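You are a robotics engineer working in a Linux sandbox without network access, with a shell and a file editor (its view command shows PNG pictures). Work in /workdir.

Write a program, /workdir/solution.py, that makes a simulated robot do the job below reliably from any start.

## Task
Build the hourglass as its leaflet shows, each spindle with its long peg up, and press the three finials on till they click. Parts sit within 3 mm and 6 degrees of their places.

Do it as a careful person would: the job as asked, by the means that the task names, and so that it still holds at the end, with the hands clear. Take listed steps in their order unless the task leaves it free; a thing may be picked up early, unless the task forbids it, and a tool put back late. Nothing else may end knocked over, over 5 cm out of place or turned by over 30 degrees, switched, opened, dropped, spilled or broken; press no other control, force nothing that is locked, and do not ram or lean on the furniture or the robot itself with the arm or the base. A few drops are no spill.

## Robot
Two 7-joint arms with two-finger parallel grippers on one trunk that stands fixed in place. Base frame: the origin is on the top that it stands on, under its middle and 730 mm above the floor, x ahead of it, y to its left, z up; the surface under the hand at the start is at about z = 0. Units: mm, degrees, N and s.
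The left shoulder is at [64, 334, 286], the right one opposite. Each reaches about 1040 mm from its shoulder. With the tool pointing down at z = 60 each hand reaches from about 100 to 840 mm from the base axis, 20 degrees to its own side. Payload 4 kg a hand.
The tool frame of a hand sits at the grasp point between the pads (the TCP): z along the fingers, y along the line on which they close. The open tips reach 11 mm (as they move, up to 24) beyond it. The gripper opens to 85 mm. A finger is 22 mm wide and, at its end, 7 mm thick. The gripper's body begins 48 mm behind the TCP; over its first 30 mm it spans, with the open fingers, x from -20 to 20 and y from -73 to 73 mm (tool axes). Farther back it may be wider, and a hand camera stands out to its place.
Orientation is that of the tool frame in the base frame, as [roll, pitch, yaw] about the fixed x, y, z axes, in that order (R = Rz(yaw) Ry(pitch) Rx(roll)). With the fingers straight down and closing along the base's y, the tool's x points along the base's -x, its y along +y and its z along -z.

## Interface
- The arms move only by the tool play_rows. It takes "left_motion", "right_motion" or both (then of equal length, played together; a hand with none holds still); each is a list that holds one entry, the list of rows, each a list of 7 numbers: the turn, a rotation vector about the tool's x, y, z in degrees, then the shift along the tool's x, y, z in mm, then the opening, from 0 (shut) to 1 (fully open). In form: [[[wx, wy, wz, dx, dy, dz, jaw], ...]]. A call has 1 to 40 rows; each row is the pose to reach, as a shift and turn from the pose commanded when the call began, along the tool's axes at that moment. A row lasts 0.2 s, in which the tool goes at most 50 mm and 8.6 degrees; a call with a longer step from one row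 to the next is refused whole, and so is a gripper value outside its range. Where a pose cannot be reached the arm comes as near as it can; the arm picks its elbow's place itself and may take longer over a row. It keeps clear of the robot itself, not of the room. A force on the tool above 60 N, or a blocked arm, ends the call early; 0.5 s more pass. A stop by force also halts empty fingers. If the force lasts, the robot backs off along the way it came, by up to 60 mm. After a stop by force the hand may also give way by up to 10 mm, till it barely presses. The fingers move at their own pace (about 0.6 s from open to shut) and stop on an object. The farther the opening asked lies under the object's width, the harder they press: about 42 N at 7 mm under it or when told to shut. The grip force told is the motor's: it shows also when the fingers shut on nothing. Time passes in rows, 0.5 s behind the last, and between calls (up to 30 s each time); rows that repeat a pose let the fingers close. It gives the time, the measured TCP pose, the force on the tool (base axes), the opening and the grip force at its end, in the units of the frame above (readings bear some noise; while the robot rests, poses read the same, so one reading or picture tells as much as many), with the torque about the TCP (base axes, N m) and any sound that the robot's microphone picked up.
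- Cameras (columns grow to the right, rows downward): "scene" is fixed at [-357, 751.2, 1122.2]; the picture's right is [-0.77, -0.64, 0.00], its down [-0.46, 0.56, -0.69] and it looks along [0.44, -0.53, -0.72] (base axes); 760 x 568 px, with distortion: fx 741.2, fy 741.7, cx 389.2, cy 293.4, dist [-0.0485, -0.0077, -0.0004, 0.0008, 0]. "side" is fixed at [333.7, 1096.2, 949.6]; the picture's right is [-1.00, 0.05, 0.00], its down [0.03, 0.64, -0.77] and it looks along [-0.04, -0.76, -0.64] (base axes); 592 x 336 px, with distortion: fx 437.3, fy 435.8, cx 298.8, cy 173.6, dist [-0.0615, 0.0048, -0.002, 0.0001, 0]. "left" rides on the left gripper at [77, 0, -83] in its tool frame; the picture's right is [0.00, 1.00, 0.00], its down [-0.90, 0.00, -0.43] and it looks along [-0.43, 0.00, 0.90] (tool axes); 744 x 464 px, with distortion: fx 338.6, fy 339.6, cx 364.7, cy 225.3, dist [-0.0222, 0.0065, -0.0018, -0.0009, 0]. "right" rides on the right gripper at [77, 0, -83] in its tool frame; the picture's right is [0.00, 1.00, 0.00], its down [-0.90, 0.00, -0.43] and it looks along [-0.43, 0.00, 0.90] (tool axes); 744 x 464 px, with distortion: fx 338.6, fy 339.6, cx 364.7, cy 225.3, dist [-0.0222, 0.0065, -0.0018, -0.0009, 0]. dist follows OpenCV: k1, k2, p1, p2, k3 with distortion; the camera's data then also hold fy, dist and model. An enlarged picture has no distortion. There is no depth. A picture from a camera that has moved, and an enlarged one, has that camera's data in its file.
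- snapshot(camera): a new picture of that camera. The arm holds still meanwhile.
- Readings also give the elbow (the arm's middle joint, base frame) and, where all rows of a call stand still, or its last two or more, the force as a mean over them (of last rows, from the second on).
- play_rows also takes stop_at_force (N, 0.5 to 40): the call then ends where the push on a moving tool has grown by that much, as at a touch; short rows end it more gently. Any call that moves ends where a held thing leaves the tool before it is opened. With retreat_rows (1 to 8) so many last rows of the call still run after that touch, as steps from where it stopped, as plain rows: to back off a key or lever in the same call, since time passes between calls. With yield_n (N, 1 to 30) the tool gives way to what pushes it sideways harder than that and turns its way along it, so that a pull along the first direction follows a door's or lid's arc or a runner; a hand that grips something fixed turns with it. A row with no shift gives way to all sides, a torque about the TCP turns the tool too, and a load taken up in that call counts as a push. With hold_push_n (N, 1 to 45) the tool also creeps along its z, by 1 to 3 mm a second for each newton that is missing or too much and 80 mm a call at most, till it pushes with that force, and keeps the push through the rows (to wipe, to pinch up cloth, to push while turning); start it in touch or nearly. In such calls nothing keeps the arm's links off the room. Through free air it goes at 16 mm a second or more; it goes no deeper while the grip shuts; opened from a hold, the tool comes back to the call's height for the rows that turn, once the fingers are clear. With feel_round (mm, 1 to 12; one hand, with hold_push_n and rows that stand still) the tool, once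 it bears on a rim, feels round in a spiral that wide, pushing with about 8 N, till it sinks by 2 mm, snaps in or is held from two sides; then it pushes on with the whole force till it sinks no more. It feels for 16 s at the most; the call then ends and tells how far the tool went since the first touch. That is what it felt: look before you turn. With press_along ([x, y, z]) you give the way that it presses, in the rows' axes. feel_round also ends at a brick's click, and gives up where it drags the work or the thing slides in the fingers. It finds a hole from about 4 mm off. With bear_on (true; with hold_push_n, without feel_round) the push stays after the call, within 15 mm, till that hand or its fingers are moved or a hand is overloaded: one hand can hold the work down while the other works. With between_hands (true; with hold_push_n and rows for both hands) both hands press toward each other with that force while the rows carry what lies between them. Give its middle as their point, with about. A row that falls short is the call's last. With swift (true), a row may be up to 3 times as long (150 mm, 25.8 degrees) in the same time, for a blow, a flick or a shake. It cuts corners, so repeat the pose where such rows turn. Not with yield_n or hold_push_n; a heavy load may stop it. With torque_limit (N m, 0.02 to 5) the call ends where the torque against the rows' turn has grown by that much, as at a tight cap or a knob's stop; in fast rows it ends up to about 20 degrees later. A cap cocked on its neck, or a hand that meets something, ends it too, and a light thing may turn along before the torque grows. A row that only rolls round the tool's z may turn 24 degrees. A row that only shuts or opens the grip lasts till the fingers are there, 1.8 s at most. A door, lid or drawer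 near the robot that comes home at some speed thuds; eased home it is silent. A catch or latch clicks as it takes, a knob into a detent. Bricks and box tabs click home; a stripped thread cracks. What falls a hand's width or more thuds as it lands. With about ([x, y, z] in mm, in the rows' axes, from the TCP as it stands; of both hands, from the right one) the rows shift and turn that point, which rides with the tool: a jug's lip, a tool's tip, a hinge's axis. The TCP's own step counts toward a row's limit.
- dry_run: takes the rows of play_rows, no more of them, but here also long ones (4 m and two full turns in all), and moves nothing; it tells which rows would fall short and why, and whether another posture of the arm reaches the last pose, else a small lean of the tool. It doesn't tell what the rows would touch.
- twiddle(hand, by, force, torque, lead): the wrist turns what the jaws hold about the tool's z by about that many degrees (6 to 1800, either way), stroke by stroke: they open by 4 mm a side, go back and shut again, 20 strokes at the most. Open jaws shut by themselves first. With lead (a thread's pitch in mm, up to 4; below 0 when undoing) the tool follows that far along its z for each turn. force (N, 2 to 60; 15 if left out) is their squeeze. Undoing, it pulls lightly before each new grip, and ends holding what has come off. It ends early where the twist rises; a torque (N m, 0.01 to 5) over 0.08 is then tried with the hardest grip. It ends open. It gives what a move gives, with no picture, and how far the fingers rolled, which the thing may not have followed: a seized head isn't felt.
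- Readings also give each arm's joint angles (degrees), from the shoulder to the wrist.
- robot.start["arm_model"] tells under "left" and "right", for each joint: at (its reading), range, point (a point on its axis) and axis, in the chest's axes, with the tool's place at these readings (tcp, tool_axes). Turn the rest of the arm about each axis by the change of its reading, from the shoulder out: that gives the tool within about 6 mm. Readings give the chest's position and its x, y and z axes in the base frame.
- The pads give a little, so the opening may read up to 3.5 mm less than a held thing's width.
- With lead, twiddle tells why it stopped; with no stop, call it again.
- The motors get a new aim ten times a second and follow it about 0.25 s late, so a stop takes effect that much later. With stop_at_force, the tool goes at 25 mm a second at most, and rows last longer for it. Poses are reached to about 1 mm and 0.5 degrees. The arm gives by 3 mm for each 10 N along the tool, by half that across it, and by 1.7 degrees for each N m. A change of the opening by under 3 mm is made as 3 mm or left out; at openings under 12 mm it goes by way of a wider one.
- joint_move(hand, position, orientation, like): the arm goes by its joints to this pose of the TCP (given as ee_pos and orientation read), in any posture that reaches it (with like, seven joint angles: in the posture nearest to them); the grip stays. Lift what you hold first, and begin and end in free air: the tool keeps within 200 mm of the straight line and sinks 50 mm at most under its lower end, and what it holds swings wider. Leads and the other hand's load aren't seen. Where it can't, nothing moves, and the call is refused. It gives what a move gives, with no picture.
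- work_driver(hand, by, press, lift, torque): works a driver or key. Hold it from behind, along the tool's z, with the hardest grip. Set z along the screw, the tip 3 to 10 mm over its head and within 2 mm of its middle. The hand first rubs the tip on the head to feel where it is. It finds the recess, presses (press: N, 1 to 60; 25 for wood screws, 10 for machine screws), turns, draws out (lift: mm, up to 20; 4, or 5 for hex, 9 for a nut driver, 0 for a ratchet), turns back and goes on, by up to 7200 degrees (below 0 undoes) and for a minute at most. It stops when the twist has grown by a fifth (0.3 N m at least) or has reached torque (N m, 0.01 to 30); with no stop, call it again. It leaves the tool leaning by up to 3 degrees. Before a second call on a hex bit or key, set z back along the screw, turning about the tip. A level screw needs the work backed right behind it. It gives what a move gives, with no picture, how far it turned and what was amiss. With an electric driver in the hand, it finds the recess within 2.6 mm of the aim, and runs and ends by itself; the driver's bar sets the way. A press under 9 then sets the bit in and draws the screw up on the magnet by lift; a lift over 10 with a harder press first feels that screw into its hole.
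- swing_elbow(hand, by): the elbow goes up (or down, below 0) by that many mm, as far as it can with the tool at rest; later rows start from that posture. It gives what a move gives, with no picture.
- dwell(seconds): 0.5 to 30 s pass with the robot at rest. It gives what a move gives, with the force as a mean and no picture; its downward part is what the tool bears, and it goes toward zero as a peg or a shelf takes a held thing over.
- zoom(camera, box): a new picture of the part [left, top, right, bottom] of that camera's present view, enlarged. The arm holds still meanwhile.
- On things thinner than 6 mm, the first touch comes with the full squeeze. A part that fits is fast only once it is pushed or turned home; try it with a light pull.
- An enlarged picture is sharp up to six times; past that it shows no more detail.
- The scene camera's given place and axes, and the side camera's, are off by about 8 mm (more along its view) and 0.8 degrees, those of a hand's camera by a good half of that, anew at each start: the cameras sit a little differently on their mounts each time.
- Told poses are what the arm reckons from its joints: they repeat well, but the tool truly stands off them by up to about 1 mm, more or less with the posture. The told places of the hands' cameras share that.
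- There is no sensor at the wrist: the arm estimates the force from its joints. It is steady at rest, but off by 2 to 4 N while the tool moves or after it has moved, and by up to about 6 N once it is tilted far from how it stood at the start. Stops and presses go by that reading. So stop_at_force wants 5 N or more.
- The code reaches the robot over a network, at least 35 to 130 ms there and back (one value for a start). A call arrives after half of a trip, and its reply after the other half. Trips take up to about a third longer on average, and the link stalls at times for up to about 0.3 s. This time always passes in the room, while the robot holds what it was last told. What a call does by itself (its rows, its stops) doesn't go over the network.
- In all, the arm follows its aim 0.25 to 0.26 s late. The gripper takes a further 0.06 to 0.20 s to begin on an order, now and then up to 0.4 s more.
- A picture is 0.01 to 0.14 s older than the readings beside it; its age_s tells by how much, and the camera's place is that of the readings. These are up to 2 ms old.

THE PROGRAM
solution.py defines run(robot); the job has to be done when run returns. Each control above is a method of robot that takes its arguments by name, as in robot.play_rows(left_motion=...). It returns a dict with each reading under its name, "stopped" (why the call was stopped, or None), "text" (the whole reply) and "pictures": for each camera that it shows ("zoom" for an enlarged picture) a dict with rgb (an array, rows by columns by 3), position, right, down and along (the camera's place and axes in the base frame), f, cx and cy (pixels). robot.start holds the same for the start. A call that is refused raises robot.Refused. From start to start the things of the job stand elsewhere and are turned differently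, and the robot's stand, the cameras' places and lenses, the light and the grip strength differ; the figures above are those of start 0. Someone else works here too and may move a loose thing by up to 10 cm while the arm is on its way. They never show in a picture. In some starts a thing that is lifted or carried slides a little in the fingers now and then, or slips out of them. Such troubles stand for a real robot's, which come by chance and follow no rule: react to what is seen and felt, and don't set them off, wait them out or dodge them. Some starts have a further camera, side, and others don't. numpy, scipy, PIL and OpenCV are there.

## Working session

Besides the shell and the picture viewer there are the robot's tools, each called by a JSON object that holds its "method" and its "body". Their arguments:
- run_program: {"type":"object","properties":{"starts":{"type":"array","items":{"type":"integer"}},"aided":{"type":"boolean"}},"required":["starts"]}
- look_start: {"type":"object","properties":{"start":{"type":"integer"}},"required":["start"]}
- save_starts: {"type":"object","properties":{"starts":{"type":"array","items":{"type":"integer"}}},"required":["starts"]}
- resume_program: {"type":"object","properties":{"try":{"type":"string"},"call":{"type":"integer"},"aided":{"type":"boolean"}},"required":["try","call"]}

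Start 0 reads:
t: 0.0
left_ee_pos: [492.4, 338.8, 276.5]
left_orientation: [180.0, 0.0, -180.0]
left_ft_force: [0.0, 0.0, 0.0]
left_moment: [0.0, 0.0, 0.0]
left_width: 85.1
left_grip_force: 0.0
left_joint angles: [43.8, 30.3, 71.3, 91.3, -29.1, 79.5, -149.4]
left_elbow: [224.1, 186.9, 645.9]
right_ee_pos: [451.4, -85.9, 309.9]
right_orientation: [-180.0, 0.0, -180.0]
right_ft_force: [0.0, 0.0, 0.0]
right_moment: [0.0, 0.0, 0.0]
right_width: 85.1
right_grip_force: 0.0
right_joint angles: [15.9, 23.3, -24.3, 78.8, 9.5, 79.9, 139.8]
right_elbow: [218.9, -291.0, 673.2]
chest position: [0.1, -0.1, 285.9]
chest axes: [[1.0, 0.0, 0.0], [0.0, 1.0, 0.0], [0.0, 0.0, 1.0]]
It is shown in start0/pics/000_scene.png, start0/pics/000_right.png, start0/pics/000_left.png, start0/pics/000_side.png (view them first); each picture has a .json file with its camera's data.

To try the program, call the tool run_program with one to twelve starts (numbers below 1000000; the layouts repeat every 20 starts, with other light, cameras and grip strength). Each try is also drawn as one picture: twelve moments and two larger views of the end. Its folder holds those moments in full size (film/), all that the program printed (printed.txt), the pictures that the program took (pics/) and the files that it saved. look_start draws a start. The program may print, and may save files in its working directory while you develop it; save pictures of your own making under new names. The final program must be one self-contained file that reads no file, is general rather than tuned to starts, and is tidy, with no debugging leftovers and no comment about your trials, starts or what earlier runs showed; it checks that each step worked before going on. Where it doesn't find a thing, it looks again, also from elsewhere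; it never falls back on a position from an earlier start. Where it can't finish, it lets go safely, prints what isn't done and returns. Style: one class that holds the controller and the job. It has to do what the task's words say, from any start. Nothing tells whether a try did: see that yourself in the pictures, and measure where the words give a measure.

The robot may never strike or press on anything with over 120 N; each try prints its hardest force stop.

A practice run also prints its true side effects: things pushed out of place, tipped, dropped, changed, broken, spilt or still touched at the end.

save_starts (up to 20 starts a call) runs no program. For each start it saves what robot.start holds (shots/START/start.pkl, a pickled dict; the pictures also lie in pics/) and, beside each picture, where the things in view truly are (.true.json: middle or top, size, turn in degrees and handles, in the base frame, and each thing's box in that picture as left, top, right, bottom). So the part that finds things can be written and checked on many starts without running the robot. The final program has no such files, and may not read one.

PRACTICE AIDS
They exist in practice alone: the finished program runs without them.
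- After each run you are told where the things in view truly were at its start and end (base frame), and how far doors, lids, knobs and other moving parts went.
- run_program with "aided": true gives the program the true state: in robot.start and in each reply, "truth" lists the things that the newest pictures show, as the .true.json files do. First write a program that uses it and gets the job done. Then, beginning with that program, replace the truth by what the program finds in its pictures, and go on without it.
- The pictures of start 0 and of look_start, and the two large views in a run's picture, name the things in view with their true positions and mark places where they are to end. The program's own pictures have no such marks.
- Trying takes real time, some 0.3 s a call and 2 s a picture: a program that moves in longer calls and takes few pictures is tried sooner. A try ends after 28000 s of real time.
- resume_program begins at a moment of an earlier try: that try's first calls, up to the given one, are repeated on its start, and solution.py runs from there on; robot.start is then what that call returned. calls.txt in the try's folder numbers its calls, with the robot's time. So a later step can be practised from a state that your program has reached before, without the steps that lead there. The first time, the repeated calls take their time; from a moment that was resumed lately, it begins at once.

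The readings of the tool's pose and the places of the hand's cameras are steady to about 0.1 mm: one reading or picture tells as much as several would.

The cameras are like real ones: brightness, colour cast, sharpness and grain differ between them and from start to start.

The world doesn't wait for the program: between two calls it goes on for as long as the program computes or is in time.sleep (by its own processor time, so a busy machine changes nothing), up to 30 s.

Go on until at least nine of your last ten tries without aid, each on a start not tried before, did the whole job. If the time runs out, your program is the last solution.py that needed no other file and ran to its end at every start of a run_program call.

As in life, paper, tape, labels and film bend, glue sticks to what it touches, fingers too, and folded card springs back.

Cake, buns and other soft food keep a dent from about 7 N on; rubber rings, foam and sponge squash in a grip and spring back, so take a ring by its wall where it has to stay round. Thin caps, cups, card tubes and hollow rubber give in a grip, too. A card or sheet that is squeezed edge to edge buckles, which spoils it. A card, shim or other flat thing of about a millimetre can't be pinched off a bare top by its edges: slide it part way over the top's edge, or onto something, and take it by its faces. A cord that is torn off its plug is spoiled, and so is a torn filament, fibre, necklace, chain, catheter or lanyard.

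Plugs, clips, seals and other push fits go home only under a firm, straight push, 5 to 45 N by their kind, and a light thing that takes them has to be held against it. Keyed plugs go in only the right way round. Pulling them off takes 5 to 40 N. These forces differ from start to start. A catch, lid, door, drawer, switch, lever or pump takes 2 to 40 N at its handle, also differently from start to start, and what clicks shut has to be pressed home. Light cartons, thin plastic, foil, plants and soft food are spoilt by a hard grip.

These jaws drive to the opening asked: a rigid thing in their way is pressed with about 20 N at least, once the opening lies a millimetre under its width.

```bash
cd /workdir; ls -laR . | head -50; cat start0/pics/*.json; nproc; free -g; python3 -V
```

```text
.:
total 16
drwxr-xr-x  4 agent agent 4096 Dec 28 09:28 .
drwxr-xr-x 22 root  root  4096 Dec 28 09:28 ..
drwxr-xr-x  2 agent agent 4096 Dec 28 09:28 pics
drwxr-xr-x  3 agent agent 4096 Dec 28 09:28 start0

./pics:
total 8
drwxr-xr-x 2 agent agent 4096 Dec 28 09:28 .
drwxr-xr-x 4 agent agent 4096 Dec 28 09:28 ..

./start0:
total 12
drwxr-xr-x 3 agent agent 4096 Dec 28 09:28 .
drwxr-xr-x 4 agent agent 4096 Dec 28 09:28 ..
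drwxr-xr-x 2 agent agent 4096 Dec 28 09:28 pics

./start0/pics:
total 1836
drwxr-xr-x 2 agent agent   4096 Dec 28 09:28 .
drwxr-xr-x 3 agent agent   4096 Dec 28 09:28 ..
-rw-r--r-- 1 agent agent    271 Jan  1  1970 000_left.json
-rw-r--r-- 1 agent agent 479534 Jan  1  1970 000_left.png
-rw-r--r-- 1 agent agent    271 Jan  1  1970 000_right.json
-rw-r--r-- 1 agent agent 527994 Jan  1  1970 000_right.png
-rw-r--r-- 1 agent agent    275 Jan  1  1970 000_scene.json
-rw-r--r-- 1 agent agent 573633 Jan  1  1970 000_scene.png
-rw-r--r-- 1 agent agent    273 Jan  1  1970 000_side.json
-rw-r--r-- 1 agent agent 264996 Jan  1  1970 000_side.png
{"position": [415.1, 338.3, 358.6], "right": [0.0004, 1.0, 0.001], "down": [0.9021, -0.0008, 0.4314], "along": [0.4314, 0.0008, -0.9021], "f": 338.6, "cx": 364.7, "cy": 225.3, "fy": 339.6, "dist": [-0.0222, 0.0065, -0.0018, -0.0009, 0], "model": "radial", "age_s": 0.025}{"position": [374.5, -85.4, 392.7], "right": [0.0005, 1.0, 0.0014], "down": [0.9025, -0.0011, 0.4307], "along": [0.4307, 0.001, -0.9025], "f": 338.6, "cx": 364.7, "cy": 225.3, "fy": 339.6, "dist": [-0.0222, 0.0065, -0.0018, -0.0009, 0], "model": "radial", "age_s": 0.036}{"position": [-357.0, 751.2, 1122.2], "right": [-0.769, -0.6393, 0.0], "down": [-0.4627, 0.5566, -0.69], "along": [0.4411, -0.5306, -0.7238], "f": 741.2, "cx": 389.2, "cy": 293.4, "fy": 741.7, "dist": [-0.0485, -0.0077, -0.0004, 0.0008, 0], "model": "radial", "age_s": 0.107}{"position": [333.7, 1096.2, 949.6], "right": [-0.9986, 0.0523, 0.0], "down": [0.0336, 0.6421, -0.7659], "along": [-0.0401, -0.7649, -0.6429], "f": 437.3, "cx": 298.8, "cy": 173.6, "fy": 435.8, "dist": [-0.0615, 0.0048, -0.002, 0.0001, 0], "model": "radial", "age_s": 0.08}2
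               total        used        free      shared  buff/cache   available
Mem:               3           0           3           0           0           3
Swap:              0           0           0
Python 3.13.15
```

View /workdir/start0/pics/000_scene.png

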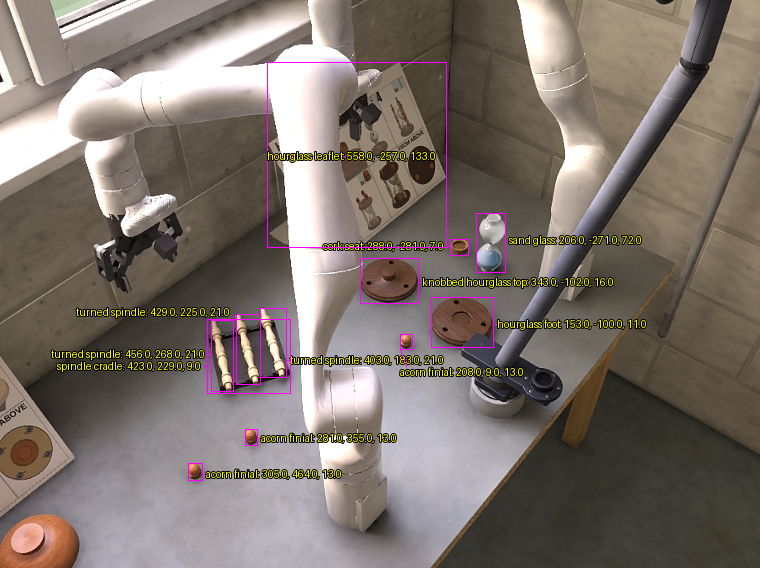

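View /workdir/start0/pics/000_right.png

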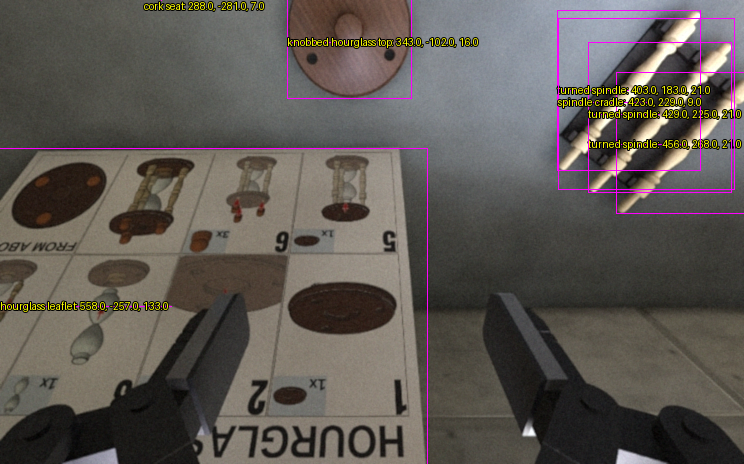

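View /workdir/start0/pics/000_left.png

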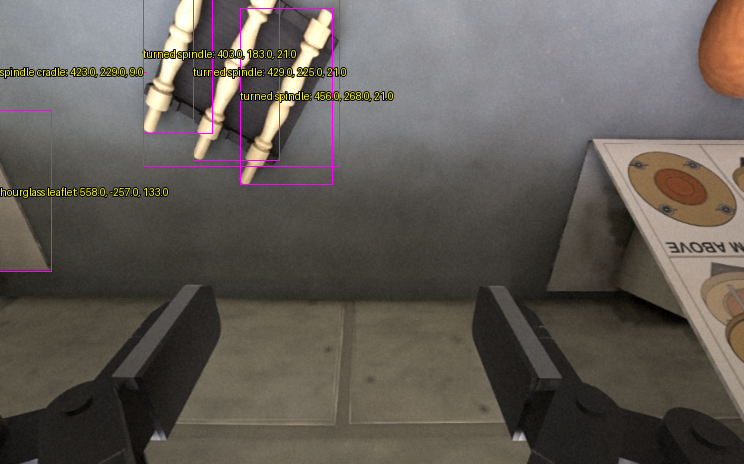

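View /workdir/start0/pics/000_side.png

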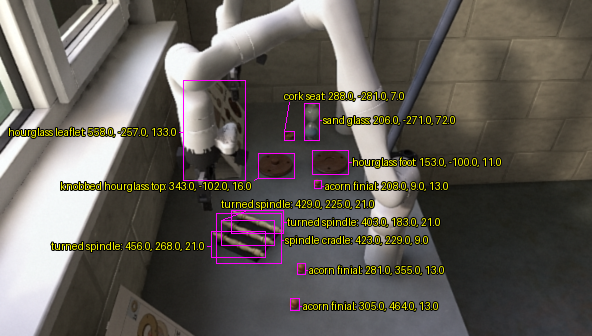

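{"method": "save_starts", "body": {"starts": [0,1,2,3,4,5,6,7,8,9,10,11,12,13,14,15,16,17,18,19]}}

```text
shots/0: start.pkl, pics/000_scene.true.json, pics/000_right.true.json, pics/000_left.true.json, pics/000_side.true.json
shots/1: start.pkl, pics/000_scene.true.json, pics/000_right.true.json, pics/000_left.true.json, pics/000_side.true.json
shots/2: start.pkl, pics/000_scene.true.json, pics/000_right.true.json, pics/000_left.true.json, pics/000_side.true.json
shots/3: start.pkl, pics/000_scene.true.json, pics/000_right.true.json, pics/000_left.true.json, pics/000_side.true.json
shots/4: start.pkl, pics/000_scene.true.json, pics/000_right.true.json, pics/000_left.true.json, pics/000_side.true.json
shots/5: start.pkl, pics/000_scene.true.json, pics/000_right.true.json, pics/000_left.true.json, pics/000_side.true.json
shots/6: start.pkl, pics/000_scene.true.json, pics/000_right.true.json, pics/000_left.true.json, pics/000_side.true.json
shots/7: start.pkl, pics/000_scene.true.json, pics/000_right.true.json, pics/000_left.true.json, pics/000_side.true.json
shots/8: start.pkl, pics/000_scene.true.json, pics/000_right.true.json, pics/000_left.true.json, pics/000_side.true.json
shots/9: start.pkl, pics/000_scene.true.json, pics/000_right.true.json, pics/000_left.true.json, pics/000_side.true.json
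shots/10: start.pkl, pics/000_scene.true.json, pics/000_right.true.json, pics/000_left.true.json, pics/000_side.true.json
shots/11: start.pkl, pics/000_scene.true.json, pics/000_right.true.json, pics/000_left.true.json, pics/000_side.true.json
shots/12: start.pkl, pics/000_scene.true.json, pics/000_right.true.json, pics/000_left.true.json, pics/000_side.true.json
shots/13: start.pkl, pics/000_scene.true.json, pics/000_right.true.json, pics/000_left.true.json, pics/000_side.true.json
shots/14: start.pkl, pics/000_scene.true.json, pics/000_right.true.json, pics/000_left.true.json, pics/000_side.true.json
shots/15: start.pkl, pics/000_scene.true.json, pics/000_right.true.json, pics/000_left.true.json, pics/000_side.true.json
shots/16: start.pkl, pics/000_scene.true.json, pics/000_right.true.json, pics/000_left.true.json, pics/000_side.true.json
shots/17: start.pkl, pics/000_scene.true.json, pics/000_right.true.json, pics/000_left.true.json, pics/000_side.true.json
shots/18: start.pkl, pics/000_scene.true.json, pics/000_right.true.json, pics/000_left.true.json, pics/000_side.true.json
shots/19: start.pkl, pics/000_scene.true.json, pics/000_right.true.json, pics/000_left.true.json, pics/000_side.true.json
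```

```bash
cd /workdir; ls shots/0 shots/0/pics; cat shots/0/pics/000_scene.true.json; echo; python3 -c "
import pickle
s=pickle.load(open('shots/0/start.pkl','rb'))
for k,v in s.items():
    if k=='pictures':
        for c,p in v.items(): print(c,{kk:(vv if kk!='rgb' else vv.shape) for kk,vv in p.items()})
    else: print(k,repr(v))
"; pip list 2>/dev/null
```

```text
shots/0:
pics
start.pkl

shots/0/pics:
000_left.json
000_left.png
000_left.true.json
000_right.json
000_right.png
000_right.true.json
000_scene.json
000_scene.png
000_scene.true.json
000_side.json
000_side.png
000_side.true.json
{"time_s": 0.0, "things": [{"name": "hourglass foot", "centre": [153.0, -100.0, 11.0], "size": [122.0, 122.0, 22.0], "yaw": -11.0, "tilt": 0, "foot_top_z": [0.0, 22.0], "box": [431, 297, 493, 347]}, {"name": "cork seat", "centre": [288.0, -281.0, 7.0], "size": [37.0, 37.0, 14.0], "yaw": 142.0, "tilt": 0, "foot_top_z": [0.0, 14.0], "box": [450, 239, 468, 255]}, {"name": "sand glass", "centre": [206.0, -271.0, 72.0], "size": [53.0, 53.0, 144.0], "yaw": -70.0, "tilt": 0, "foot_top_z": [0.0, 144.0], "box": [476, 213, 505, 272]}, {"name": "knobbed hourglass top", "centre": [343.0, -102.0, 16.0], "size": [122.0, 122.0, 32.0], "yaw": -147.0, "tilt": 0, "foot_top_z": [0.0, 32.0], "box": [360, 258, 418, 303]}, {"name": "turned spindle", "centre": [456.0, 268.0, 21.0], "size": [18.0, 18.0, 177.0], "yaw": -122.0, "tilt": 90, "foot_top_z": [12.0, 30.0], "box": [211, 320, 233, 391]}, {"name": "turned spindle", "centre": [429.0, 225.0, 21.0], "size": [18.0, 18.0, 177.0], "yaw": -122.0, "tilt": 90, "foot_top_z": [12.0, 30.0], "box": [236, 314, 260, 384]}, {"name": "turned spindle", "centre": [403.0, 183.0, 21.0], "size": [18.0, 18.0, 177.0], "yaw": -122.0, "tilt": 90, "foot_top_z": [12.0, 30.0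], "box": [260, 308, 286, 377]}, {"name": "acorn finial", "centre": [281.0, 355.0, 13.0], "size": [21.0, 21.0, 25.0], "yaw": 73.0, "tilt": 0, "foot_top_z": [0.0, 25.0], "box": [245, 429, 257, 445]}, {"name": "acorn finial", "centre": [305.0, 464.0, 13.0], "size": [21.0, 21.0, 25.0], "yaw": -13.0, "tilt": 0, "foot_top_z": [0.0, 25.0], "box": [188, 463, 202, 480]}, {"name": "acorn finial", "centre": [208.0, 9.0, 13.0], "size": [21.0, 21.0, 25.0], "yaw": -36.0, "tilt": 0, "foot_top_z": [0.0, 25.0], "box": [400, 334, 412, 349]}, {"name": "hourglass leaflet", "centre": [558.0, -257.0, 133.0], "size": [420.0, 193.0, 265.0], "yaw": -89.0, "tilt": 0, "foot_top_z": [0.0, 265.0], "box": [267, 62, 446, 247]}, {"name": "spindle cradle", "centre": [423.0, 229.0, 9.0], "size": [134.0, 136.0, 17.0], "yaw": -122.0, "tilt": 0, "foot_top_z": [0.0, 17.0], "box": [207, 319, 290, 393]}]}
stopped None
text 't: 0.0\nleft_ee_pos: [492.4, 338.8, 276.5]\nleft_orientation: [180.0, 0.0, -180.0]\nleft_ft_force: [0.0, 0.0, 0.0]\nleft_moment: [0.0, 0.0, 0.0]\nleft_width: 85.1\nleft_grip_force: 0.0\nleft_joint angles: [43.8, 30.3, 71.3, 91.3, -29.1, 79.5, -149.4]\nleft_elbow: [224.1, 186.9, 645.9]\nright_ee_pos: [451.4, -85.9, 309.9]\nright_orientation: [-180.0, 0.0, -180.0]\nright_ft_force: [0.0, 0.0, 0.0]\nright_moment: [0.0, 0.0, 0.0]\nright_width: 85.1\nright_grip_force: 0.0\nright_joint angles: [15.9, 23.3, -24.3, 78.8, 9.5, 79.9, 139.8]\nright_elbow: [218.9, -291.0, 673.2]\nchest position: [0.1, -0.1, 285.9]\nchest axes: [[1.0, 0.0, 0.0], [0.0, 1.0, 0.0], [0.0, 0.0, 1.0]]'
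t 0.0
left_ee_pos [492.4, 338.8, 276.5]
left_orientation [180.0, 0.0, -180.0]
left_ft_force [0.0, 0.0, 0.0]
left_moment [0.0, 0.0, 0.0]
left_width 85.1
left_grip_force 0.0
left_joint angles [43.8, 30.3, 71.3, 91.3, -29.1, 79.5, -149.4]
left_elbow [224.1, 186.9, 645.9]
right_ee_pos [451.4, -85.9, 309.9]
right_orientation [-180.0, 0.0, -180.0]
right_ft_force [0.0, 0.0, 0.0]
right_moment [0.0, 0.0, 0.0]
right_width 85.1
right_grip_force 0.0
right_joint angles [15.9, 23.3, -24.3, 78.8, 9.5, 79.9, 139.8]
right_elbow [218.9, -291.0, 673.2]
chest position [0.1, -0.1, 285.9]
chest axes [[1.0, 0.0, 0.0], [0.0, 1.0, 0.0], [0.0, 0.0, 1.0]]
scene {'position': array([-357. ,  751.2, 1122.2]), 'right': array([-0.769 , -0.6393,  0.    ]), 'down': array([-0.4627,  0.5566, -0.69  ]), 'along': array([ 0.4411, -0.5306, -0.7238]), 'f': 741.2, 'cx': 389.2, 'cy': 293.4, 'fy': 741.7, 'dist': array([-0.0485, -0.0077, -0.0004,  0.0008,  0.    ]), 'model': 'radial', 'age_s': 0.107, 'rgb': (568, 760, 3)}
right {'position': array([374.5, -85.4, 392.7]), 'right': array([5.0e-04, 1.0e+00, 1.4e-03]), 'down': array([ 0.9025, -0.0011,  0.4307]), 'along': array([ 0.4307,  0.001 , -0.9025]), 'f': 338.6, 'cx': 364.7, 'cy': 225.3, 'fy': 339.6, 'dist': array([-0.0222,  0.0065, -0.0018, -0.0009,  0.    ]), 'model': 'radial', 'age_s': 0.036, 'rgb': (464, 744, 3)}
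left {'position': array([415.1, 338.3, 358.6]), 'right': array([4.e-04, 1.e+00, 1.e-03]), 'down': array([ 9.021e-01, -8.000e-04,  4.314e-01]), 'along': array([ 4.314e-01,  8.000e-04, -9.021e-01]), 'f': 338.6, 'cx': 364.7, 'cy': 225.3, 'fy': 339.6, 'dist': array([-0.0222,  0.0065, -0.0018, -0.0009,  0.    ]), 'model': 'radial', 'age_s': 0.025, 'rgb': (464, 744, 3)}
side {'position': array([ 333.7, 1096.2,  949.6]), 'right': array([-0.9986,  0.0523,  0.    ]), 'down': array([ 0.0336,  0.6421, -0.7659]), 'along': array([-0.0401, -0.7649, -0.6429]), 'f': 437.3, 'cx': 298.8, 'cy': 173.6, 'fy': 435.8, 'dist': array([-0.0615,  0.0048, -0.002 ,  0.0001,  0.    ]), 'model': 'radial', 'age_s': 0.08, 'rgb': (336, 592, 3)}
arm_model {'left': {'at': [43.81, 30.28, 71.34, 91.34, -29.07, 79.5, -149.39], 'range': [[-175.0, 175.0], [-126.0, 126.0], [-175.0, 175.0], [2.0, 145.0], [-175.0, 175.0], [-117.0, 117.0], [-175.0, 175.0]], 'point': [[60.0, 330.0, -128.3], [63.7, 333.9, 0.0], [144.7, 265.1, 181.7], [223.6, 186.5, 360.4], [402.4, 285.8, 319.5], [492.1, 338.6, 300.3], [492.4, 338.5, 132.8]], 'axis': [[0.0, 0.0, -1.0], [0.6923, 0.7216, 0.0], [0.3638, -0.349, 0.8636], [-0.369, 0.7973, 0.4777], [0.8466, 0.5004, -0.1814], [-0.5089, 0.8608, -0.0002], [0.0008, 0.0003, -1.0]], 'slides': [False, False, False, False, False, False, False], 'tcp': [492.5, 338.6, -9.2], 'tool_axes': [[-1.0, 0.0004, -0.0008], [0.0004, 1.0, 0.0003], [0.0008, 0.0003, -1.0]]}, 'right': {'at': [15.92, 23.25, -24.3, 78.83, 9.47, 79.91, 139.84], 'range': [[-175.0, 175.0], [-126.0, 126.0], [-175.0, 175.0], [2.0, 145.0], [-175.0, 175.0], [-117.0, 117.0], [-175.0, 175.0]], 'point': [[60.0, -330.0, -128.3], [61.5, -335.2, 0.0], [143.1, -318.5, 193.3], [219.0, -290.8, 387.7], [372.0, -153.6, 352.2], [451.7, -86.3, 333.7], [451.5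, -86.1, 166.2]], 'axis': [[0.0, 0.0, 1.0], [-0.2742, 0.9617, 0.0], [-0.3796, -0.1083, -0.9188], [-0.6136, 0.7727, 0.1625], [-0.7528, -0.6346, 0.175], [-0.6445, 0.7646, 0.0004], [0.0001, -0.0004, 1.0]], 'slides': [False, False, False, False, False, False, False], 'tcp': [451.5, -86.0, 24.2], 'tool_axes': [[-1.0, 0.0005, 0.0001], [0.0005, 1.0, 0.0005], [-0.0001, 0.0004, -1.0]]}}
```

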